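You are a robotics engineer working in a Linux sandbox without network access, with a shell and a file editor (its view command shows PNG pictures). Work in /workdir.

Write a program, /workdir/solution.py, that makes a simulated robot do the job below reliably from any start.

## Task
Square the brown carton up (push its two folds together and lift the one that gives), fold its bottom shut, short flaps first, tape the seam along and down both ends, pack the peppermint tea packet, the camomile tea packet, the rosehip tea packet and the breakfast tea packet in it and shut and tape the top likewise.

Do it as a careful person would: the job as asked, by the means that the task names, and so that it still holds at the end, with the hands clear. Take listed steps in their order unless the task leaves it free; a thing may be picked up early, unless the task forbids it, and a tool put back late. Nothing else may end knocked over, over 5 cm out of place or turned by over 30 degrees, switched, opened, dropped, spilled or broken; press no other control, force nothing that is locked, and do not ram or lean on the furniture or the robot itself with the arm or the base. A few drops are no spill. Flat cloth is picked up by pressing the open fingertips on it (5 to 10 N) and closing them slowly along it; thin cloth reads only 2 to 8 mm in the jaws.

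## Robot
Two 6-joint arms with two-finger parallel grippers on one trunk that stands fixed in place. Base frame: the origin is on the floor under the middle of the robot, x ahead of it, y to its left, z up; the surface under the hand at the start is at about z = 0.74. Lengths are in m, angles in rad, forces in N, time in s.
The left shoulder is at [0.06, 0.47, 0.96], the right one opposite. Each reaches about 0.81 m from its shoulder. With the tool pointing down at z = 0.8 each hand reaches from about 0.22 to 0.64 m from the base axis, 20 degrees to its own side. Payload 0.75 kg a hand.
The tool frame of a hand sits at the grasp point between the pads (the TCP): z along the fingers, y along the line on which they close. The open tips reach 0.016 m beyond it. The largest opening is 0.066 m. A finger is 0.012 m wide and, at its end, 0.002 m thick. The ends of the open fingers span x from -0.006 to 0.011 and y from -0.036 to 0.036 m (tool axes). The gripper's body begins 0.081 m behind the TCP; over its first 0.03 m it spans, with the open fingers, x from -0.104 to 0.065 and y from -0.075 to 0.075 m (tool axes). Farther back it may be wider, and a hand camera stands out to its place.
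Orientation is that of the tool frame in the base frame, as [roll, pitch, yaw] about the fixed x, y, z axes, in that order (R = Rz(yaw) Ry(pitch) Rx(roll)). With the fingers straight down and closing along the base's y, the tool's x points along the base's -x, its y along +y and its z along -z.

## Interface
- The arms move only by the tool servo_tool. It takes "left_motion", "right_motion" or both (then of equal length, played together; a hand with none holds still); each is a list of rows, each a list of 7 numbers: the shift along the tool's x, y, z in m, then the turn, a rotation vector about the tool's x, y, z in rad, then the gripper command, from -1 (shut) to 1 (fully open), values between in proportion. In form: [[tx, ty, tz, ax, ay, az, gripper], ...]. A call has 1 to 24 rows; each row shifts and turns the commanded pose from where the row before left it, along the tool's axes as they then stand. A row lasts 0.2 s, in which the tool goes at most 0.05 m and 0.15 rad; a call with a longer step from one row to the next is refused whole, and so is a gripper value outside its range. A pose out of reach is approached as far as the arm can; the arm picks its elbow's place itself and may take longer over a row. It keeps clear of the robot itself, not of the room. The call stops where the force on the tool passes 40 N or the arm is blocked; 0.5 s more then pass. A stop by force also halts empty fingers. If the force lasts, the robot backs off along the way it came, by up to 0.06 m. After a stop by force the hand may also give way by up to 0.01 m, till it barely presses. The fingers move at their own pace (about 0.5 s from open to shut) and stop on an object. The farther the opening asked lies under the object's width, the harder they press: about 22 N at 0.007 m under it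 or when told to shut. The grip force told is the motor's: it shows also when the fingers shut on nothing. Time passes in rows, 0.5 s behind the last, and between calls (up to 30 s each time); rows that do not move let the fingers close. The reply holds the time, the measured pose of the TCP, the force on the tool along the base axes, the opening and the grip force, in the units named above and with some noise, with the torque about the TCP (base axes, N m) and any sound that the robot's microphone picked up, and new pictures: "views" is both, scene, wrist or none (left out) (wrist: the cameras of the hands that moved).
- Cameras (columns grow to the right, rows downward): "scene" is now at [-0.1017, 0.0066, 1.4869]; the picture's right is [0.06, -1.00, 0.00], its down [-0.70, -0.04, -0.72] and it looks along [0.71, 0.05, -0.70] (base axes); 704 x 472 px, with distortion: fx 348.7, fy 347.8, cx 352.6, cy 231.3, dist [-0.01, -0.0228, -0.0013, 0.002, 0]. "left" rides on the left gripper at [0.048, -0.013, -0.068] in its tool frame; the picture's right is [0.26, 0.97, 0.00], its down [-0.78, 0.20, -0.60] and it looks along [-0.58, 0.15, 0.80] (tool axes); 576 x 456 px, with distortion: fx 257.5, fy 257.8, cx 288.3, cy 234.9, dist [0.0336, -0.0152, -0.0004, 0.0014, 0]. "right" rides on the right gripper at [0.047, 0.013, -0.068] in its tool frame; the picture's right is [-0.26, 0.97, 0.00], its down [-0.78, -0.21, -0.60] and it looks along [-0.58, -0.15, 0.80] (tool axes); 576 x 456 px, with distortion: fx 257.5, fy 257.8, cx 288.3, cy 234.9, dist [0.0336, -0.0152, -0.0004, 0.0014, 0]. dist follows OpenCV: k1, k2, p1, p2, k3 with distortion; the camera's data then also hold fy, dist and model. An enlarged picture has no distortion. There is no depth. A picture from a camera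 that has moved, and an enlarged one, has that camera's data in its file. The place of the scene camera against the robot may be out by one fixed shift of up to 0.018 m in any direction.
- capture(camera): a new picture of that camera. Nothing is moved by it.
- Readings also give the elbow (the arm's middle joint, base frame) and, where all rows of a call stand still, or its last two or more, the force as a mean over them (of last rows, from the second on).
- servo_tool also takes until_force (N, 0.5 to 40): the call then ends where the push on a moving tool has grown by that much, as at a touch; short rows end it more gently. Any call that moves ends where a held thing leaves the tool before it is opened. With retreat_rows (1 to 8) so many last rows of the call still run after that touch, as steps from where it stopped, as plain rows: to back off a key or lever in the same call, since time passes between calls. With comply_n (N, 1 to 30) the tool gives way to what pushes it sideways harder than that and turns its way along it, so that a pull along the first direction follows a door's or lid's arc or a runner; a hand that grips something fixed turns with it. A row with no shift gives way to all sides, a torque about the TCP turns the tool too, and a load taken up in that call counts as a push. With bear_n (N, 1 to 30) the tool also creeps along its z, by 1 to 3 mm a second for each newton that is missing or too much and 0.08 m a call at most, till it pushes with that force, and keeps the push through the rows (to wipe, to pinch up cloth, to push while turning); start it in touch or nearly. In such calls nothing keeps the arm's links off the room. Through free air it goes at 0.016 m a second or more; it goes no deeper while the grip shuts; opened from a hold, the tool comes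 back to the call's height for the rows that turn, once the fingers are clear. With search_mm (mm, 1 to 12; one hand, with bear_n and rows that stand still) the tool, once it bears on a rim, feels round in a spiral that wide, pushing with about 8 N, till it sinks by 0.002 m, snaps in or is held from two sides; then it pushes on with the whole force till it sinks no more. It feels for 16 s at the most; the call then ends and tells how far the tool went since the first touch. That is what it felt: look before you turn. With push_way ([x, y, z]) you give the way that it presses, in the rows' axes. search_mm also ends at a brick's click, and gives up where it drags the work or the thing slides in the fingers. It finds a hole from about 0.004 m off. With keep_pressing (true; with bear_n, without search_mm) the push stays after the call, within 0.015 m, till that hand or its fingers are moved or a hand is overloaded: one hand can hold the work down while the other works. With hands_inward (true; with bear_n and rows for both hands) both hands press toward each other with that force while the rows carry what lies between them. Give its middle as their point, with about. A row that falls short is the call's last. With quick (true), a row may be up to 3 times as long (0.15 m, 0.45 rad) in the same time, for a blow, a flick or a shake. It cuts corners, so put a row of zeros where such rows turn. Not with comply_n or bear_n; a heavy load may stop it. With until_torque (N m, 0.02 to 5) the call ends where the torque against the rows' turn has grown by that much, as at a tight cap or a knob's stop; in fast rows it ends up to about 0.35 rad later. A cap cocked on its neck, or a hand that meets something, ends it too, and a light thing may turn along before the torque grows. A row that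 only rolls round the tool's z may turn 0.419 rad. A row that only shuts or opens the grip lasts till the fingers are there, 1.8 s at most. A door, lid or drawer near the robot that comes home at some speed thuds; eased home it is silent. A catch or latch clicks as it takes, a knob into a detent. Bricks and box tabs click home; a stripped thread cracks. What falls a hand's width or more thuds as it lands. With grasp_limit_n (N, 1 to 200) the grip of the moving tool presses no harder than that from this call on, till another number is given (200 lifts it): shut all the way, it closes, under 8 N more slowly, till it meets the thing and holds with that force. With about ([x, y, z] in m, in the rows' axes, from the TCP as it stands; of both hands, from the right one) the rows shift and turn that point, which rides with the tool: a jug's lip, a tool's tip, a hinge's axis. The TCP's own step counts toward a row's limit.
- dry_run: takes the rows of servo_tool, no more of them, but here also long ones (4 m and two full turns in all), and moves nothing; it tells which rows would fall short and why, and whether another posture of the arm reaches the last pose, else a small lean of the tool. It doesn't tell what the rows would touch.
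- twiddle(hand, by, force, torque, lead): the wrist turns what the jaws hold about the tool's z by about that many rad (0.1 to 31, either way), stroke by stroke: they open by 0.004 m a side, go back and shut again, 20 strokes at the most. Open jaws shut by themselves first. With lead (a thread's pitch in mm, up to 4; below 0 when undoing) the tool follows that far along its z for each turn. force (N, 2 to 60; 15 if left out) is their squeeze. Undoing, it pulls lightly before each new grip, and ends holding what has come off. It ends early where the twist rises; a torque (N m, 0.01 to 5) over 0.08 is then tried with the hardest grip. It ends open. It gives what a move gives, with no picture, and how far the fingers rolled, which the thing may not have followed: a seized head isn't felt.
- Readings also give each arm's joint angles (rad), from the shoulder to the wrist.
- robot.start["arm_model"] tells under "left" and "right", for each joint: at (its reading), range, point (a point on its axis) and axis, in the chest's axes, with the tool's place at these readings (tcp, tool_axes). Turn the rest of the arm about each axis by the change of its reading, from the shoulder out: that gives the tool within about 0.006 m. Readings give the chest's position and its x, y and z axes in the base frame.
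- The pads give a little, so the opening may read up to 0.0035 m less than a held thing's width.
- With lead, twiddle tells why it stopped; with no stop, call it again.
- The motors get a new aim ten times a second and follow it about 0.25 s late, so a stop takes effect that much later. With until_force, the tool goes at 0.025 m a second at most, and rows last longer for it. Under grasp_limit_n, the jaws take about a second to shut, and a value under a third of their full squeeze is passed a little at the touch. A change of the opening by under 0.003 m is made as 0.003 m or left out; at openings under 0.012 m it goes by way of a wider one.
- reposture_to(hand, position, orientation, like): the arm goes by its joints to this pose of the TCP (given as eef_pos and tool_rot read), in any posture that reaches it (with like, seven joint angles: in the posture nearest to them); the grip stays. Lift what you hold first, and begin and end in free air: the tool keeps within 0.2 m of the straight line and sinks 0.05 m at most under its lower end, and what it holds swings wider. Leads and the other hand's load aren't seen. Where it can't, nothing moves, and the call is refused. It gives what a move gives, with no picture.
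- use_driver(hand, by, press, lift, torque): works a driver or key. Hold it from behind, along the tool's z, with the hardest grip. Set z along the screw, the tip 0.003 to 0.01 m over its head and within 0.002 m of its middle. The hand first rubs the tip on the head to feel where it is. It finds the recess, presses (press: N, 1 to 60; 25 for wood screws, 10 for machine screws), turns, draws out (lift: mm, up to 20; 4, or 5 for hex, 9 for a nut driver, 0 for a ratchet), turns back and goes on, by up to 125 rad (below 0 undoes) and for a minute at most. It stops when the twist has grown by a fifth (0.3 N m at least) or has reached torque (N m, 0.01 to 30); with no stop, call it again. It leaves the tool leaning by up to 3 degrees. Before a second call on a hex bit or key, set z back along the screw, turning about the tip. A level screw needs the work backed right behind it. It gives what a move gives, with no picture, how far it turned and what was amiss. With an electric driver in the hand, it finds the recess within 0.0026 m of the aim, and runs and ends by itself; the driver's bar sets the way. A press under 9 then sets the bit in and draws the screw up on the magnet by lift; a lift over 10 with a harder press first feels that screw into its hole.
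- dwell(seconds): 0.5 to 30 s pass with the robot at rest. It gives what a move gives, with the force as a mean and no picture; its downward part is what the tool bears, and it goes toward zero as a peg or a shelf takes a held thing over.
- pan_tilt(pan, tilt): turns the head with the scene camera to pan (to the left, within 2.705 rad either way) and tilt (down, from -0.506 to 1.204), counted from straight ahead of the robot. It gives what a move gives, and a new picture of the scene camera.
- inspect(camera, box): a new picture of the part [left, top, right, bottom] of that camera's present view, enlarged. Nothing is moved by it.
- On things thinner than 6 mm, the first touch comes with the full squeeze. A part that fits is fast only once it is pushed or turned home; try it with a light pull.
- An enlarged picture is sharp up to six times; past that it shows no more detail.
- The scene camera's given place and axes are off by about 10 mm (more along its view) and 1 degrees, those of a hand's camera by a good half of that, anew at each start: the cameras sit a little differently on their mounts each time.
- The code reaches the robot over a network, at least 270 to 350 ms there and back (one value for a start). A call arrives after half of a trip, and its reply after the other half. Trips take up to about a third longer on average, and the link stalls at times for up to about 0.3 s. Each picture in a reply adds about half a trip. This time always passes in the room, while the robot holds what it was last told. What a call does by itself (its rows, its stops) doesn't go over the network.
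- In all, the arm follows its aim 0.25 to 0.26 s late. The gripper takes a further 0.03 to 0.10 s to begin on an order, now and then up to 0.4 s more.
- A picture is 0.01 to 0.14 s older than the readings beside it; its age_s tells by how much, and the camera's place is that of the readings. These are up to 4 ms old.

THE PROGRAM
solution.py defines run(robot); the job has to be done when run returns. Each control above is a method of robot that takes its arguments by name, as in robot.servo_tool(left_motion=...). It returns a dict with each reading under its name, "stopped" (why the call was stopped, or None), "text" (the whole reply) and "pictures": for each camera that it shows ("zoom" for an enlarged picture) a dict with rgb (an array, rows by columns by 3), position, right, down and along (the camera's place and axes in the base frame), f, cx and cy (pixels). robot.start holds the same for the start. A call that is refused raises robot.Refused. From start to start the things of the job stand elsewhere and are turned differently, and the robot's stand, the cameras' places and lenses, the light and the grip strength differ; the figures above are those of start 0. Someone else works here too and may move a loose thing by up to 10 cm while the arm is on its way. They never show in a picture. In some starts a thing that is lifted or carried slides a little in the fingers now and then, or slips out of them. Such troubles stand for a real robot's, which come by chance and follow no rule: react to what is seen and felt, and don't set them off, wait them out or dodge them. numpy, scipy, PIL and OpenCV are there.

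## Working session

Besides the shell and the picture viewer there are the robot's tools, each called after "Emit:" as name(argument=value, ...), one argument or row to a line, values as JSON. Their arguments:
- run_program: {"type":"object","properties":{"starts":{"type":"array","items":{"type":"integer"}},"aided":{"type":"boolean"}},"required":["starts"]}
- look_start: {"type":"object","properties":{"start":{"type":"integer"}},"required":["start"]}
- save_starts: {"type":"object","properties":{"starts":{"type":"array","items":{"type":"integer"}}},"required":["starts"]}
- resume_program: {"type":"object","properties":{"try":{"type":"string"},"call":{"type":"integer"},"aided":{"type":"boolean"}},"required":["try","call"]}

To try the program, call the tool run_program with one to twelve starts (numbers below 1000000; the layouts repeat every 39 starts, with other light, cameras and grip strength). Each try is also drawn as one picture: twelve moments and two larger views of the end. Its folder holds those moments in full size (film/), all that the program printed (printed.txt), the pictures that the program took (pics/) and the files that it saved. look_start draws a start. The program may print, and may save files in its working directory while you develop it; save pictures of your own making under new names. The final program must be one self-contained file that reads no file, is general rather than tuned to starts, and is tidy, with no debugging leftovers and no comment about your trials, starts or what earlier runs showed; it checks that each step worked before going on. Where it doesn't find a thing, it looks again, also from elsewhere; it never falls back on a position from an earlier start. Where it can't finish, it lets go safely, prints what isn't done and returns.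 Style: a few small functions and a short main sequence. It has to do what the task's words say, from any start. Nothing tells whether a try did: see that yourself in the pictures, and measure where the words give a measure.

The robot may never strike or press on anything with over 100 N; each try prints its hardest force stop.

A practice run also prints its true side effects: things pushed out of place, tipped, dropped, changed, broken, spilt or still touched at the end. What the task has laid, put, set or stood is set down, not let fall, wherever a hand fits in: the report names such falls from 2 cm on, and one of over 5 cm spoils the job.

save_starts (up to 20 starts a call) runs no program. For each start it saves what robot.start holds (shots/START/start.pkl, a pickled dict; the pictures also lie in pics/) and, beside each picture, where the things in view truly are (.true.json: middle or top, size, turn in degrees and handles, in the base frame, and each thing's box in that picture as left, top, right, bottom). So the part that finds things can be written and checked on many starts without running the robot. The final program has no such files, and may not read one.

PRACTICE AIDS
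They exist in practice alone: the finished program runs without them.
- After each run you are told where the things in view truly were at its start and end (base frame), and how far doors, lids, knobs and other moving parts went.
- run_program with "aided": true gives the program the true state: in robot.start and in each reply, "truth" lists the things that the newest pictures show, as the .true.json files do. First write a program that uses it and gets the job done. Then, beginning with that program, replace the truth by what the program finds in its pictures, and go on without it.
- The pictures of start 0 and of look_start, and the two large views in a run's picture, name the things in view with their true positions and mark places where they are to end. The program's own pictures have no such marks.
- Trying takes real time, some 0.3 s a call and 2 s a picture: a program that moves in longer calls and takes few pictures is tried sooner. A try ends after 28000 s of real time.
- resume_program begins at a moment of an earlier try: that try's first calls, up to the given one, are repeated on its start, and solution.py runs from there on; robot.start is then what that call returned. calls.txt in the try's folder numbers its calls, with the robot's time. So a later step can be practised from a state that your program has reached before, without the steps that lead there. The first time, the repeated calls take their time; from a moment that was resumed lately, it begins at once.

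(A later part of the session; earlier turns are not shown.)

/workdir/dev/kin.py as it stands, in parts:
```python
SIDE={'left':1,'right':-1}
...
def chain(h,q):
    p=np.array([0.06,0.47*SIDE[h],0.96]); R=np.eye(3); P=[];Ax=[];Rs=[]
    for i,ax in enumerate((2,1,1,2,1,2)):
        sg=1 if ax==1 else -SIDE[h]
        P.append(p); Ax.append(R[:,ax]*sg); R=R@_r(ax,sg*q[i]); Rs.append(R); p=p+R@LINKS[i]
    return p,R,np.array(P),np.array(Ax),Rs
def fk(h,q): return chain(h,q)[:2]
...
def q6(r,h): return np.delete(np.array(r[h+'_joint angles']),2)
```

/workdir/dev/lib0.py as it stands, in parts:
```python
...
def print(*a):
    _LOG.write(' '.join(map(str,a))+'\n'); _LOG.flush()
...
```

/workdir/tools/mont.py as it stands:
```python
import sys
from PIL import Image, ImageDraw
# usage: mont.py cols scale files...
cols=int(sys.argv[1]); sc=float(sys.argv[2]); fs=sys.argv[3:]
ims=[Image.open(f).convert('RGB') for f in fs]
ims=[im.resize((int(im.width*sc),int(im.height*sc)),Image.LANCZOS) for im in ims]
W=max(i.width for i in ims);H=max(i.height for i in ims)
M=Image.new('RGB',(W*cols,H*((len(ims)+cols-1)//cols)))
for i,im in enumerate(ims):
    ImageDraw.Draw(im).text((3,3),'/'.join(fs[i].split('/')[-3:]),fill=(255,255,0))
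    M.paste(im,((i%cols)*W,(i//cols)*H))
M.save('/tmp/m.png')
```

```bash
cd /workdir && ls -la . dev tools runs && cat dev/lib0.py dev/kin.py
```

```text
.:
total 52
drwxr-xr-x  9 agent agent 4096 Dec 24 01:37 .
drwxr-xr-x 22 root  root  4096 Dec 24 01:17 ..
drwxr-xr-x  2 agent agent 4096 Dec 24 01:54 __pycache__
drwxr-xr-x  2 agent agent 4096 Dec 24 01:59 dev
drwxr-xr-x  2 agent agent 4096 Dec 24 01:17 pics
drwxr-xr-x 15 agent agent 4096 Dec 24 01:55 runs
drwxr-xr-x 41 agent agent 4096 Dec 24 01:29 shots
-rw-r--r--  1 agent agent 8727 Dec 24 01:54 solution.py
drwxr-xr-x  3 agent agent 4096 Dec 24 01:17 start0
drwxr-xr-x  2 agent agent 4096 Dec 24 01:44 tools

dev:
total 60
drwxr-xr-x 2 agent agent 4096 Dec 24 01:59 .
drwxr-xr-x 9 agent agent 4096 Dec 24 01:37 ..
-rw-r--r-- 1 agent agent 3579 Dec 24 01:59 calib_study.py
-rw-r--r-- 1 agent agent 1080 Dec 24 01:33 e1.py
-rw-r--r-- 1 agent agent 1759 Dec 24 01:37 e2.py
-rw-r--r-- 1 agent agent  926 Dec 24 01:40 e3.py
-rw-r--r-- 1 agent agent 1061 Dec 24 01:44 e4.py
-rw-r--r-- 1 agent agent  510 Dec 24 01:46 e5.py
-rw-r--r-- 1 agent agent  724 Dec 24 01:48 e6.py
-rw-r--r-- 1 agent agent  802 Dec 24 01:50 e7.py
-rw-r--r-- 1 agent agent 1264 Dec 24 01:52 e8.py
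-rw-r--r-- 1 agent agent 1696 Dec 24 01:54 e9.py
-rw-r--r-- 1 agent agent 1550 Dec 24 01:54 kin.py
-rw-r--r-- 1 agent agent 5481 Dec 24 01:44 lib0.py

runs:
total 60
drwxr-xr-x 15 agent agent 4096 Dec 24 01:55 .
drwxr-xr-x  9 agent agent 4096 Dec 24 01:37 ..
drwxr-xr-x  4 agent agent 4096 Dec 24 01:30 003_start0
drwxr-xr-x  4 agent agent 4096 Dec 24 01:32 004_start5
drwxr-xr-x  4 agent agent 4096 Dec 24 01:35 005_start5
drwxr-xr-x  4 agent agent 4096 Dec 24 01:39 006_start21
drwxr-xr-x  4 agent agent 4096 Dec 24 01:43 007_start21
drwxr-xr-x  4 agent agent 4096 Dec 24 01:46 008_start28
drwxr-xr-x  4 agent agent 4096 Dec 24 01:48 009_start28
drwxr-xr-x  4 agent agent 4096 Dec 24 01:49 010_start28
drwxr-xr-x  4 agent agent 4096 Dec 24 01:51 011_start28
drwxr-xr-x  4 agent agent 4096 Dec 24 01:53 012_start28
drwxr-xr-x  4 agent agent 4096 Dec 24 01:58 013_start16
drwxr-xr-x  4 agent agent 4096 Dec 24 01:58 013_start28
drwxr-xr-x  4 agent agent 4096 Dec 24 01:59 013_start5

tools:
total 24
drwxr-xr-x 2 agent agent 4096 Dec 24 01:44 .
drwxr-xr-x 9 agent agent 4096 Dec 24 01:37 ..
-rw-r--r-- 1 agent agent 1334 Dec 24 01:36 cam.py
-rwxr-xr-x 1 agent agent  271 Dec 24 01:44 last.sh
-rwxr-xr-x 1 agent agent   97 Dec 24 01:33 mk.sh
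-rw-r--r-- 1 agent agent  559 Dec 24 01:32 mont.py
import numpy as np, time, pickle, os, cv2
from scipy.spatial.transform import Rotation as Rot
_LOG=open('log.txt','a')
def print(*a):
    _LOG.write(' '.join(map(str,a))+'\n'); _LOG.flush()
np.set_printoptions(precision=4,suppress=True,linewidth=200)
A=lambda *a: np.array(a,float)
DOWN=np.diag([-1.,1,-1])
X,Y,Z=np.eye(3)
def unit(v): return np.asarray(v,float)/np.linalg.norm(v)
def rot(axis,deg): return Rot.from_rotvec(unit(axis)*np.radians(deg)).as_matrix()
def frame(z,y):
    z=unit(z); y=unit(y-z*(z@y)); return np.c_[np.cross(y,z),y,z]
def proj(c,P):
    d=np.array(P)-c['position']; return np.stack([c['cx']+c['f']*(d@c['right'])/(d@c['along']), c['cy']+c['f']*(d@c['down'])/(d@c['along'])],-1)
class Bot:
    def __init__(s,robot,resume=None):
        s.robot=robot; s.r=robot.start; s.n=0; s.T={}
        s.cmd={h:s.pose(h) for h in ('left','right')}
        s.grip={h:(-1 if s.r[h+'_gripper_force']>5 else min(1,s.r[h+'_width']/0.033-1)) for h in ('left','right')}
        s.scene=s.r['pictures'].get('scene'); s.note(s.r)
        s.states={}; s.k={}
        if resume:
            st=pickle.load(open(f'/workdir/runs/{resume[0]}/states.pkl','rb')); s.n=resume[1]
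            s.cmd,s.grip,T,s.scene,s.k=st[max(k for k in st if k<=s.n)]; s.T={**T,**s.T}
    def save(s):
        sc=dict(s.scene,rgb=np.zeros(s.scene['rgb'].shape[:2]+(0,))) if s.scene else None
        s.states[s.n]=(dict(s.cmd),dict(s.grip),dict(s.T),sc,dict(s.k)); pickle.dump(s.states,open('states.pkl','wb'))
    def note(s,r):
        s.new={t['name']:t for t in r.get('truth') or []}
        s.T.update(s.new)
        if 'scene' in r['pictures']: s.scene=r['pictures']['scene']
    def call(s,name,**k):
        r=getattr(s.robot,name)(**k); s.n+=1
        if 'left_eef_pos' in r: s.r=r
        s.note(r); return r
    def pose(s,h): return np.array(s.r[h+'_eef_pos']), Rot.from_euler('xyz',s.r[h+'_tool_rot']).as_matrix()
    def move(s,left=None,right=None,step=0.04,turn=0.13,hold=0,**opt):
        """left/right: list of (p,R,g) waypoints (None keeps)."""
        ways={h:(w if isinstance(w,list) else [w]) for h,w in (('left',left),('right',right)) if w is not None}
        cur={h:(*s.cmd[h],s.grip[h]) for h in ways}
        rows={h:[] for h in ways}; poses={h:[] for h in ways}
        for i in range(max(map(len,ways.values()))):
            tg={};n=1
            for h,w in ways.items():
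                t=list(w[min(i,len(w)-1)])+[None]*2
                tg[h]=[c if x is None else x for x,c in zip(t,cur[h])]; tg[h][0]=np.array(tg[h][0],float)
                n=max(n,np.linalg.norm(tg[h][0]-cur[h][0])/step,Rot.from_matrix(cur[h][1].T@tg[h][1]).magnitude()/turn)
            n=int(np.ceil(n-1e-6))
            for h in ways:
                p,R,_=cur[h]; dp=(tg[h][0]-p)/n; rv=Rot.from_matrix(R.T@tg[h][1]).as_rotvec()/n
                for k in range(n):
                    rows[h].append([*map(float,R.T@dp),*map(float,rv),float(tg[h][2])]); p=p+dp; R=R@Rot.from_rotvec(rv).as_matrix(); poses[h].append((p,R,tg[h][2]))
                cur[h]=(p,R,tg[h][2])
        for h in ways:
            rows[h]+=[[0,0,0,0,0,0,float(cur[h][2])]]*hold; poses[h]+=[cur[h]]*hold
        N=len(rows[h])
        for a in range(0,N,24):
            o=dict(opt)
            if a+24<N: o.pop('views',None)
            r=s.call('servo_tool',**{h+'_motion':rows[h][a:a+24] for h in ways},**o)
            for h in ways:
                p,R,g=poses[h][min(a+24,N)-1]; s.cmd[h]=(p,R); s.grip[h]=g
            extra=[l for l in r['text'].split('\n') if not l.startswith(('t:','left_','right_','chest','head','left joints','right joints'))]
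            if extra: print('   >>',[e[:150] for e in extra])
            if r['stopped']:
                for h in ways: s.cmd[h]=(s.pose(h)[0],s.cmd[h][1])
                s.save(); return False
            s.save()
        return True
    def show(s,tag,*hs):
        for h in hs:
            p,R=s.pose(h); c,Rc=s.cmd[h]
            print(f"[{s.n}] t={s.r['t']} {tag} {h} p={p} err_mm={np.round((p-c)*1000,1)} rot={np.round(np.degrees(Rot.from_matrix(R@Rc.T).as_rotvec()),1)} F={s.r[h+'_contact_force']} M={s.r[h+'_moment']} w={s.r[h+'_width']} gf={s.r[h+'_gripper_force']}")
    def zoom(s,P,half,cam='scene'):
        if cam=='scene':
            if s.scene is None: s.call('capture',camera='scene')
            c=s.scene
        else: c=s.call('capture',camera=cam)['pictures'][cam]
        u,v=proj(c,P); k=half*c['f']/((np.array(P)-c['position'])@c['along'])
        H,W=c['rgb'].shape[:2]; kv=k*H/W
        u=np.clip(u,k,W-k); v=np.clip(v,kv,H-kv)
        return s.call('inspect',camera=cam,box=[int(u-k),int(v-kv),int(u+k),int(v+kv)])['pictures']['zoom']
    def carton(s,tag=''):
        c=s.new.get('brown carton',{})
        print(f'[{s.n}]',tag,'carton',c.get('centre'),c.get('yaw'),c.get('tilt'),{''.join(w[0] for w in n.split()[2:]):t['now'] for n,t in sorted(s.new.items()) if 'now' in t})
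def tip(P,R): return P-R[:,2]*0.016
def lean(d,deg): return unit(d)*np.sin(np.radians(deg))-Z*np.cos(np.radians(deg))
def wall(b):
    for n,f in (('left wall',0),('right wall',0),('back wall',1)):
        t=b.new.get('brown carton '+n)
        if t: return round(180-t['now'],1) if f else t['now']
def brief(b,tag,*hs):
    c=b.new.get('brown carton',{})
    print(f'[{b.n}]',tag,'wall',wall(b),c.get('centre'),c.get('yaw'),c.get('tilt'),*[f"| {h[0]} tip={np.round((b.pose(h)[0]+b.pose(h)[1][:,2]*0.016)*1000,1)} F={b.r[h+'_contact_force']}" for h in hs])
SIDE={'left':1,'right':-1}
QLO=np.array([-3.054,-1.815,0.035,-3.054,-1.833,-3.054]); QHI=np.array([3.054,1.222,3.107,3.054,2.199,3.054])
LINKS=np.array([[0,0,0],[0.0596,0,0.3],[0,0,0.2],[0,0,0.1],[0,0,0.1048],[0,0,0.095]])
def _r(ax,a):
    c,s=np.cos(a),np.sin(a)
    return np.array([[c,0,s],[0,1,0],[-s,0,c]]) if ax==1 else np.array([[c,-s,0],[s,c,0],[0,0,1]])
def chain(h,q):
    p=np.array([0.06,0.47*SIDE[h],0.96]); R=np.eye(3); P=[];Ax=[];Rs=[]
    for i,ax in enumerate((2,1,1,2,1,2)):
        sg=1 if ax==1 else -SIDE[h]
        P.append(p); Ax.append(R[:,ax]*sg); R=R@_r(ax,sg*q[i]); Rs.append(R); p=p+R@LINKS[i]
    return p,R,np.array(P),np.array(Ax),Rs
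def fk(h,q): return chain(h,q)[:2]
def jac(h,q):
    p,R,P,Ax,_=chain(h,q); return np.vstack([np.cross(Ax,p-P).T,Ax.T])
def iks(h,p,R):
    s=-SIDE[h]; w=p-R[:,2]*0.1998-np.array([0.06,0.47*SIDE[h],0.96])
    a=np.arctan2(w[1],w[0]); r=np.hypot(w[0],w[1]); d=np.linalg.norm(w); L1=np.hypot(0.0596,0.3); off=np.arctan2(0.0596,0.3)
    c=(d*d-L1*L1-0.09)/(0.6*L1)
    if abs(c)>1: return []
    e=np.arccos(c); q2=np.arctan2(r,w[2])-np.arctan2(0.3*np.sin(e),L1+0.3*c)-off; q3=e+off
    M=(_r(2,a)@_r(1,q2+q3)).T@R; out=[]
    for f in (1,-1):
        out.append(np.array([s*a,q2,q3,s*np.arctan2(f*M[1,2],f*M[0,2]),f*np.arccos(np.clip(M[2,2],-1,1)),s*np.arctan2(f*M[2,1],-f*M[2,0])]))
    return out
def okq(q,m=0.06): return bool(np.all(q>QLO+m) and np.all(q<QHI-m))
def q7(q): return [float(x) for x in np.insert(q,2,0)]
def q6(r,h): return np.delete(np.array(r[h+'_joint angles']),2)
```

```bash
cd /workdir && cat dev/calib_study.py && cat dev/e9.py && cat tools/mk.sh tools/last.sh tools/cam.py
```

```text
import sys,pickle,time; sys.path.insert(0,'/workdir/tools')
from cam import *
from scipy.spatial.transform import Rotation as Rot
from scipy.optimize import least_squares
np.set_printoptions(precision=4,suppress=True,linewidth=200)
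RES=0.00125; X0,Y0=0.15,-0.9; NX,NY=int(0.75/RES),int(1.5/RES)
GRID=np.stack(np.broadcast_arrays((X0+RES*np.arange(NX))[None],(Y0+RES*np.arange(NY))[:,None],0.74),-1).astype(np.float32)
def axes(c): return np.array([c['right'],c['down'],c['along']]).T
def speckle(c):
    d=GRID-c['position']; dep=d@c['along']; 
    far=(dep<0.55*np.linalg.norm(d,axis=-1))|(dep>c['f']*0.002)
    uv=proj(c,GRID).astype(np.float32); uv[far]=-9
    rgb=cv2.remap(c['rgb'].astype(np.float32),uv[...,0],uv[...,1],cv2.INTER_LINEAR)
    g=np.log(rgb.mean(2)+5)
    s=cv2.GaussianBlur(g,(0,0),1.0)-cv2.GaussianBlur(g,(0,0),4)
    sm=cv2.blur(rgb,(5,5)); sat=(sm.max(2)-sm.min(2))/(sm.max(2)+1)
    bad=cv2.dilate(((abs(s)>0.09)|(g<np.log(55))|(sat>0.3)).astype(np.uint8),np.ones((11,11)))>0
    s[bad]=0; s/=np.sqrt(cv2.blur(s*s,(41,41))/(cv2.blur((~bad).astype(np.float32),(41,41))+1e-3)+1e-7)
    return np.nan_to_num(s),~bad
def matches(c,ref,reach,N=32,stride=20):
    s,ok=speckle(c); out=[]
    fr=cv2.boxFilter(ok.astype(np.float32),-1,(N,N),anchor=(0,0))
    for i in range(0,NY-N,stride):
        for j in range(0,NX-N,stride):
            if fr[i,j]<0.8: continue
            i0,j0=max(0,i-reach),max(0,j-reach)
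            m=cv2.matchTemplate(ref[i0:i+N+reach,j0:j+N+reach],s[i:i+N,j:j+N],cv2.TM_CCORR)/N/N
            _,mx,_,(x,y)=cv2.minMaxLoc(m)
            if mx<0.3 or not(0<x<m.shape[1]-1 and 0<y<m.shape[0]-1): continue
            dx=(m[y,x-1]-m[y,x+1])/(2*(m[y,x-1]+m[y,x+1]-2*mx)); dy=(m[y-1,x]-m[y+1,x])/(2*(m[y-1,x]+m[y+1,x]-2*mx))
            out.append((j,i,j0+x+dx,i0+y+dy,mx))
    o=np.array(out).reshape(-1,5); W=lambda a:np.c_[X0+RES*(a[:,0]+N/2-.5),Y0+RES*(a[:,1]+N/2-.5),np.full(len(a),0.74)]
    ray=(W(o[:,:2])-c['position'])@axes(c); 
    return ray[:,:2]/ray[:,2:],W(o[:,2:4]),W(o[:,:2]),o[:,4]
def moved(c,x):
    R=Rot.from_rotvec(x[3:]).as_matrix()
    return dict(c,position=c['position']+x[:3],right=R@c['right'],down=R@c['down'],along=R@c['along'])
def locate(c,ref):
    ray,W,V,sc=matches(c,ref,64)
    if len(W)<5: return None
    M,inl=cv2.estimateAffinePartial2D(V[:,:2]*1000,W[:,:2]*1000,ransacReprojThreshold=5)
    inl=inl.ravel()>0
    if inl.sum()<5: return None
    ray,W=ray[inl],W[inl]; x=np.zeros(6); n0=inl.sum()
    for it,reach in enumerate((12,4,0)):
        def res(x):
            cc=moved(c,x); d=(W-cc['position'])@axes(cc)
            return np.r_[((d[:,:2]/d[:,2:]-ray)*d[:,2:]).ravel()/0.0004,x[:3]/0.02,x[3:]/0.06]
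        r=least_squares(res,x,loss='soft_l1'); x=r.x
        if reach: ray,W,V,sc=matches(moved(c,x),ref,reach,24,16)
    e=np.linalg.norm(r.fun[:-6].reshape(-1,2),axis=1); k=e<2.5
    return dict(x=x,ray=ray[k],W=W[k],n0=n0,n=len(W),rms=np.median(e)*0.4)
if __name__=='__main__':
  for s in (28,5,16):
    D=pickle.load(open(f'runs/013_start{s}/cal.pkl','rb'))
    S=[speckle(z) for z in D['zs']]; ref=(sum(a for a,b in S)/np.maximum(1,sum(b*1 for a,b in S))).astype(np.float32)
    t=time.time()
    for d in D['data']:
        d['loc']=l=locate(d['pic'],ref)
        if s==28: print(d['h'],None if l is None else (l['n0'],l['n'],len(l['W']),round(l['rms'],2),(l['x'][:3]*1000).round(1),np.degrees(l['x'][3:]).round(1)))
        d['pic']['rgb']=None
    print(s,time.time()-t,sum(d['loc'] is not None for d in D['data']))
    D['zs']=None; pickle.dump(D,open(f'/tmp/loc{s}.pkl','wb'))
def run(robot):
    b=Bot(robot); rng=np.random.default_rng(1); data=[]
    b.move(left=([0.3,0.5,1.05],DOWN),right=([0.33,-0.45,1.05],DOWN))
    b.move(left=([0.12,0.74,1.08],rot(Z,70)@DOWN),right=([0.1,-0.74,1.08],rot(Z,-70)@DOWN))
    r=b.call('pan_tilt',pan=-0.12,tilt=0.85); c=r['pictures']['scene']; zs=[]
    for y in (0.28,-0.1,-0.5):
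        for x in (0.35,0.62): zs.append(b.zoom([x,y,0.74],0.27))
    for i in range(26):
        for h in SIDE:
            while True:
                p=A(rng.uniform(0.28,0.5),SIDE[h]*rng.uniform(0.12,0.35 if h=='left' else 0.55),rng.uniform(0.84,0.98))
                az=rng.uniform(-100,100)-SIDE[h]*40; ln=rng.uniform(0,80)
                R=rot(Z,az)@rot(Y,-ln)@DOWN@rot(Z,rng.uniform(-180,180))
                look=R@A(-0.58,0.15*SIDE[h],0.8); cam=p+R@A(0.048,0,-0.068)
                if look[2]>-0.55 or p[2]-0.1*R[2,2]-0.11*np.sin(np.radians(ln))<0.86: continue
                hit=cam+look*(0.74-cam[2])/look[2]
                if not(0.3<hit[0]<0.62 and -0.6<hit[1]<0.35): continue
                qs=[q for q in iks(h,p,R) if okq(q,0.15)]
                if qs and qs[0][4]>0.3: break
            try: r=b.call('reposture_to',hand=h,position=list(map(float,p)),orientation=list(map(float,Rot.from_matrix(R).as_euler('xyz'))),like=q7(qs[0]))
            except robot.Refused as e: print('refused',h,p,qs[0],e); continue
            pic=b.call('capture',camera=h)['pictures'][h]
            if i<3: print(r['t'],q6(r,h)-qs[0],r['stopped'],r['text'].split('\n')[-1])
            data.append(dict(h=h,qc=qs[0],pic=pic,r={k:v for k,v in r.items() if k.startswith(h)}))
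    pickle.dump(dict(scene=c,zs=zs,data=data,T=b.T),open('cal.pkl','wb'))
#!/bin/bash
cd /workdir; cat "$@" > solution.py; python3 -m py_compile solution.py && echo built
#!/bin/bash
# last.sh [cols] [scale] [glob]
cd /workdir; date +%T; d=$(ls -d runs/* | sort -t/ -k2 -n | tail -1); cut -c1-${W:-190} $d/log.txt | tail -${N:-70}; ls $d/pics/*_${3:-zoom}.png >/dev/null 2>&1 && python3 tools/mont.py ${1:-2} ${2:-1} $d/pics/*_${3:-zoom}.png
import json,numpy as np,cv2
from PIL import Image
def load(f):
    c=json.load(open(f.replace('.png','.json')))
    c={k:(np.array(v) if isinstance(v,list) else v) for k,v in c.items()}
    c['rgb']=np.array(Image.open(f).convert('RGB')); return c
def proj(c,P):
    d=np.array(P)-c['position']; x=(d@c['right'])/(d@c['along']); y=(d@c['down'])/(d@c['along'])
    if 'dist' in c:
        k1,k2,p1,p2,k3=c['dist']; r2=x*x+y*y; k=1+k1*r2+k2*r2*r2
        x,y=x*k+2*p1*x*y+p2*(r2+2*x*x),y*k+p1*(r2+2*y*y)+2*p2*x*y
    return np.stack([c['cx']+c['f']*x,c['cy']+c.get('fy',c['f'])*y],-1)
def rect(c,o,yaw,z,xr,yr,res):
    a=np.radians(yaw); ex=np.array([np.cos(a),np.sin(a),0]); ey=np.array([-np.sin(a),np.cos(a),0])
    xs=np.arange(xr[0],xr[1],res); ys=np.arange(yr[1],yr[0],-res)
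    P=np.array([o[0],o[1],z])+xs[None,:,None]*ex+ys[:,None,None]*ey
    uv=proj(c,P).astype(np.float32); im=cv2.remap(c['rgb'],uv[...,0],uv[...,1],cv2.INTER_CUBIC)
    for x in np.arange(np.ceil(xr[0]*50)/50,xr[1],0.02):
        i=int((x-xr[0])/res); im[::3,min(i,im.shape[1]-1)]=(0,255,255); cv2.putText(im,f'{x*1000:.0f}',(i+1,10),0,0.35,(255,255,0))
    for y in np.arange(np.ceil(yr[0]*50)/50,yr[1],0.02):
        i=int((yr[1]-y)/res); im[min(i,im.shape[0]-1),::3]=(0,255,255); cv2.putText(im,f'{y*1000:.0f}',(1,i-1),0,0.35,(255,255,0))
    return im
```

View /workdir/start0/pics/000_scene.png

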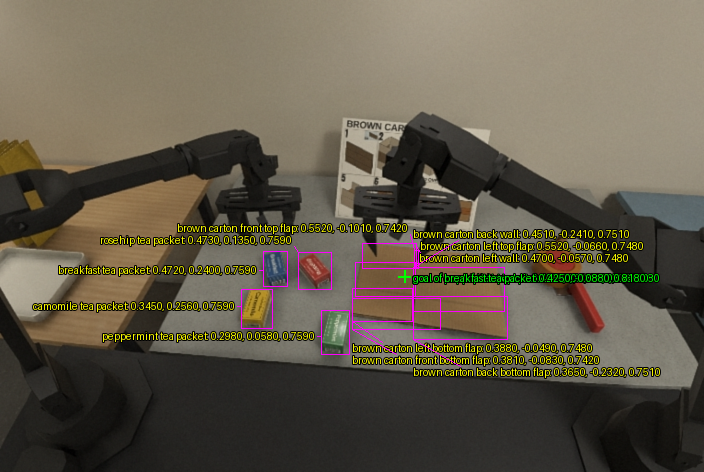

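```bash
cd /workdir && ls /tmp/loc*.pkl && cp /tmp/loc*.pkl dev/ && cat > dev/ba.py <<'EOF'
import sys,pickle,time; sys.path.insert(0,'/workdir/tools')
import numpy as np
from scipy.spatial.transform import Rotation as Rot
from scipy.optimize import least_squares
np.set_printoptions(precision=2,suppress=True,linewidth=200)
exec(open('/workdir/dev/kin.py').read())
def axes(c): return np.array([c['right'],c['down'],c['along']]).T
def load(s):
    D=pickle.load(open(f'/workdir/dev/loc{s}.pkl','rb'))
    prev={}
    for d in D['data']:
        h=d['h']; d['q']=q6(d['r'],h); p=np.array(d['r'][h+'_eef_pos']); R=Rot.from_euler('xyz',d['r'][h+'_tool_rot']).as_matrix()
        d['p'],d['R']=p,R
        d['mp']=R.T@(d['pic']['position']-p); d['mR']=R.T@axes(d['pic'])
        d['dir']=np.sign(d['q']-prev.get(h,d['q'])); prev[h]=d['q']
    return D
if __name__=='__main__':
  for s in (28,5,16):
    D=load(s)
    for h in SIDE:
        L=[d for d in D['data'] if d['h']==h]
        e=np.array([fk(h,d['q'])[0]-d['p'] for d in L])*1000
        print(s,h,'fk err',e.mean(0),e.std(0),'mount',np.mean([d['mp'] for d in L],0)*1000,np.std([d['mp'] for d in L],0)*1000)
        dq=np.degrees([d['q']-d['qc'] for d in L]); print('  dq',dq.mean(0),dq.std(0), 'corr with dir',np.mean(dq*np.array([d['dir'] for d in L]),0))
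        x=np.array([d['loc']['x'] for d in L]); print('  cam shift',x[:,:3].mean(0)*1000,x[:,:3].std(0)*1000,np.degrees(x[:,3:].mean(0)),np.degrees(x[:,3:].std(0)))
EOF
python3 dev/ba.py
```

```text
/tmp/loc16.pkl
/tmp/loc28.pkl
/tmp/loc5.pkl
28 left fk err [ 0.01 -0.03 -0.05] [0.29 0.27 0.33] mount [ 47.58 -12.59 -67.76] [0.25 0.24 0.25]
  dq [-0.02  0.87  0.46  0.   -0.01 -0.07] [0.29 0.53 0.46 0.37 0.22 0.45] corr with dir [-0.27 -0.54 -0.41 -0.31 -0.17 -0.35]
  cam shift [  4.97 -12.59   9.86] [5.72 7.06 5.89] [ 3.13 -1.42 -2.2 ] [0.75 1.29 0.72]
28 right fk err [ 0.07  0.01 -0.08] [0.23 0.28 0.23] mount [ 47.51  12.47 -67.3 ] [0.53 0.45 0.37]
  dq [-0.01  0.75  0.46  0.04  0.03 -0.06] [0.27 0.53 0.54 0.36 0.19 0.55] corr with dir [-0.23 -0.42 -0.48 -0.2  -0.1  -0.48]
  cam shift [ -1.42 -10.28  13.99] [11.35 18.43  5.82] [-0.46 -3.76  0.62] [2.39 1.84 2.36]
5 left fk err [ 0.15 -0.03  0.02] [0.26 0.29 0.34] mount [ 47.43 -12.64 -67.77] [0.3  0.35 0.3 ]
  dq [-0.02  0.83  0.53 -0.1  -0.1   0.05] [0.36 0.52 0.57 0.39 0.2  0.52] corr with dir [-0.34 -0.52 -0.52 -0.27 -0.11 -0.39]
  cam shift [29.32  5.59 10.42] [6.23 5.07 4.61] [-0.48 -0.4  -3.6 ] [2.02 2.65 1.03]
5 right fk err [ 0.04  0.1  -0.06] [0.24 0.27 0.3 ] mount [ 47.54  12.5  -67.27] [0.46 0.51 0.27]
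  dq [ 0.02  0.8   0.39 -0.04  0.06  0.02] [0.25 0.51 0.5  0.41 0.19 0.55] corr with dir [-0.21 -0.32 -0.44 -0.28 -0.11 -0.46]
  cam shift [ 12.47 -18.27  14.87] [6.92 5.52 6.54] [-2.31 -1.78  0.23] [1.19 2.13 0.96]
16 left fk err [ 0.02 -0.11 -0.1 ] [0.23 0.28 0.27] mount [ 47.49 -12.69 -67.77] [0.27 0.36 0.22]
  dq [-0.    0.82  0.5  -0.02 -0.03 -0.02] [0.25 0.52 0.52 0.32 0.2  0.52] corr with dir [-0.24 -0.51 -0.46 -0.18 -0.14 -0.45]
  cam shift [-20.84 -15.74 -20.07] [9.05 6.98 6.17] [ 3.45 -3.07 -6.52] [1.08 1.14 1.16]
16 right fk err [-0.   -0.05 -0.13] [0.27 0.28 0.25] mount [ 47.55  12.41 -67.44] [0.63 0.53 0.47]
  dq [-0.03  0.76  0.46  0.02 -0.02 -0.06] [0.28 0.52 0.54 0.44 0.21 0.44] corr with dir [-0.25 -0.43 -0.47 -0.34 -0.14 -0.37]
  cam shift [-15.39   4.47 -15.96] [6.66 6.04 4.23] [-0.71  0.57  5.97] [2.19 3.27 1.17]
```

```bash
cd /workdir && cat > dev/ba2.py <<'EOF'
from ba import *
def torques(h,q):
    p,R,P,Ax,Rs=chain(h,q)
    ms=[(1,0.8,(P[1]+P[2])/2),(2,0.5,(P[2]+P[3])/2),(3,0.4,(P[3]+P[4])/2),(4,0.15,(P[4]+P[5])/2),(5,0.6,P[5]+R@np.array([0,0,-0.02]))]
    t=np.zeros(6)
    for k,m,c in ms:
        for j in range(k+1): t[j]+=Ax[j]@np.cross(c-P[j],[0,0,-9.81*m])
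    return t
def true_W(D,xs,W):
    c=D['scene']; d=(W-c['position'])@Rot.from_rotvec(xs[3:]).as_matrix().T; o=c['position']+xs[:3]
    return o+d*((0.74-o[2])/d[:,2:])
groups=dict(off=(6,0.04),mp=(3,0.005),mr=(3,0.01),sag=(6,0.01),bg=(6,0.01),bd=(6,0.01),base=(3,0.003),tilt=(2,0.01),gain=(6,0.01))
def fit(D,use,verbose=True,sel=None):
    idx={};n=6;sig=[0.01]*3+[0.015]*3
    for h in SIDE:
        for g in use: idx[h,g]=slice(n,n+groups[g][0]); n+=groups[g][0]; sig+=[groups[g][1]]*groups[g][0]
    sig=np.array(sig)
    L=[d for d in D['data'] if d['loc']['rms']<0.6]
    for d in L:
        d['tau']=torques(d['h'],d['q']); k=np.linspace(0,len(d['loc']['W'])-1,30).astype(int); d['W']=d['loc']['W'][k]; d['ray']=d['loc']['ray'][k]
    def G(x,h,g): return x[idx[h,g]] if g in use else np.zeros(groups[g][0])
    def tool(x,d):
        h=d['h']; q=d['q']+G(x,h,'off')+G(x,h,'sag')*d['tau']+G(x,h,'bg')*np.tanh(d['tau']/0.02)+G(x,h,'bd')*d['dir']+G(x,h,'gain')*(d['q']-np.array([0.5,0.3,1.5,0,1.2,0]))
        p,R=fk(h,q); s=np.array([0.06,0.47*SIDE[h],0.96]); T=Rot.from_rotvec([*G(x,h,'tilt'),0]).as_matrix()
        return s+G(x,h,'base')+T@(p-s),T@R
    def one(x,d):
        p,R=tool(x,d); h=d['h']
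        cp=p+R@(d['mp']+G(x,h,'mp')); cR=R@Rot.from_rotvec(G(x,h,'mr')).as_matrix()@d['mR']
        v=(true_W(D,x[:6],d['W'])-cp)@cR
        return ((v[:,:2]/v[:,2:]-d['ray'])*v[:,2:]).ravel()
    def res(x): return np.r_[np.concatenate([one(x,d) for d in L])/0.004,x/sig]
    r=least_squares(res,np.zeros(n),x_scale=sig,loss='soft_l1',max_nfev=25); x=r.x
    e=np.array([np.sqrt(np.mean(one(x,d)**2)) for d in L])*1000
    print(use,'rms mm: med',np.median(e).round(2),'p90',np.percentile(e,90).round(2),'max',e.max().round(2))
    if verbose:
        print('  scene',x[:3]*1000,np.degrees(x[3:6]))
        for (h,g),i in idx.items(): print('  ',h,g,x[i]*(1000 if g in('mp','base') else 57.3))
    return x
if __name__=='__main__':
  for s in (28,5):
    D=load(s); print(s)
    fit(D,['off','mp','mr'])
    fit(D,['off','mp','mr','sag'],False)
    fit(D,['off','mp','mr','bg'],False)
    fit(D,['off','mp','mr','bd'],False)
    fit(D,['off','mp','mr','gain'],False)
    fit(D,list(groups))
EOF
cd dev && time python3 ba2.py
```

```text
28
['off', 'mp', 'mr'] rms mm: med 0.84 p90 1.26 max 2.35
  scene [ 16.87   1.27 -11.08] [0.65 0.61 1.39]
   left off [ 0.05  0.06  0.13 -4.02  0.9   0.84]
   left mp [ 4.3   2.78 -5.11]
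   left mr [ 0.03 -0.19 -0.09]
   right off [ 2.14  0.31 -0.07 -3.04 -4.89  2.1 ]
   right mp [-0.8   5.65 -9.39]
   right mr [-0.74 -0.05  0.03]
['off', 'mp', 'mr', 'sag'] rms mm: med 0.83 p90 1.2 max 1.68
['off', 'mp', 'mr', 'bg'] rms mm: med 0.86 p90 1.19 max 2.1
['off', 'mp', 'mr', 'bd'] rms mm: med 0.79 p90 1.23 max 2.06
['off', 'mp', 'mr', 'gain'] rms mm: med 0.82 p90 1.24 max 1.85
['off', 'mp', 'mr', 'sag', 'bg', 'bd', 'base', 'tilt', 'gain'] rms mm: med 0.49 p90 0.84 max 1.47
  scene [ 13.5    4.82 -13.88] [0.47 0.38 1.1 ]
   left off [ 0.27 -0.05  0.04 -3.99  0.92  0.93]
   left mp [ 4.47  2.78 -4.22]
   left mr [-0.01 -0.32 -0.09]
   left sag [ 0.   -0.01  0.   -0.25  0.01  0.  ]
   left bg [ 0.   -0.    0.   -0.02 -0.04  0.  ]
   left bd [-0.02  0.01  0.02 -0.04 -0.04  0.02]
   left base [ 0.21 -1.93  1.31]
   left tilt [0.48 0.09]
   left gain [-0.05  0.04  0.06  0.03  0.16 -0.01]
   right off [ 2.   -0.35  0.62 -2.86 -4.95  2.14]
   right mp [ -1.22   5.5  -10.01]
   right mr [-0.76  0.08  0.06]
   right sag [ 0.    0.06 -0.13 -0.01 -0.47 -0.  ]
   right bg [ 0.   -0.02  0.04  0.01  0.03  0.  ]
   right bd [ 0.04 -0.05 -0.04  0.08 -0.    0.  ]
   right base [-0.98  1.35  0.55]
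   right tilt [-0.46 -0.09]
   right gain [ 0.06  0.02  0.08 -0.07  0.04 -0.01]
5
['off', 'mp', 'mr'] rms mm: med 0.69 p90 0.87 max 1.15
  scene [ 11.09   5.86 -25.43] [-0.47  0.94  1.02]
   left off [-0.88 -0.15  0.28  2.33 -0.55 -5.45]
   left mp [-3.53 -5.78  3.71]
   left mr [ 0.42 -0.19  0.18]
   right off [ 1.38  0.3  -0.38 -4.29  0.42  2.57]
   right mp [ 2.17 -0.8  -3.08]
   right mr [0.29 0.55 0.13]
['off', 'mp', 'mr', 'sag'] rms mm: med 0.48 p90 0.76 max 0.86
['off', 'mp', 'mr', 'bg'] rms mm: med 0.59 p90 0.81 max 0.86
['off', 'mp', 'mr', 'bd'] rms mm: med 0.49 p90 0.68 max 0.83
['off', 'mp', 'mr', 'gain'] rms mm: med 0.46 p90 0.69 max 0.8
['off', 'mp', 'mr', 'sag', 'bg', 'bd', 'base', 'tilt', 'gain'] rms mm: med 0.29 p90 0.4 max 0.51
  scene [ 10.25   7.88 -26.94] [-0.61  0.82  0.75]
   left off [-0.57  0.05 -0.    2.41 -0.62 -5.42]
   left mp [-3.56 -5.11  4.34]
   left mr [ 0.54 -0.25  0.19]
   left sag [ 0.    0.02  0.01 -0.26 -0.05  0.  ]
   left bg [ 0.    0.   -0.   -0.02 -0.01  0.  ]
   left bd [-0.02  0.05 -0.01 -0.04 -0.07  0.03]
   left base [ 0.18  0.13 -0.15]
   left tilt [ 0.05 -0.24]
   left gain [-0.12  0.04  0.11  0.09  0.17  0.  ]
   right off [ 1.25 -0.1   0.11 -4.15  0.28  2.57]
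   right mp [ 2.74 -1.01 -1.93]
   right mr [0.29 0.45 0.12]
   right sag [ 0.    0.06 -0.07 -0.02 -0.06 -0.  ]
   right bg [ 0.   -0.01  0.01 -0.03  0.04  0.  ]
   right bd [-0.01 -0.01  0.03  0.07  0.01 -0.06]
   right base [-0.86 -0.7   0.35]
   right tilt [-0.17 -0.35]
   right gain [ 0.05 -0.03  0.12 -0.09  0.04  0.03]
real	0m24.404s
user	0m38.330s
sys	0m0.084s
```

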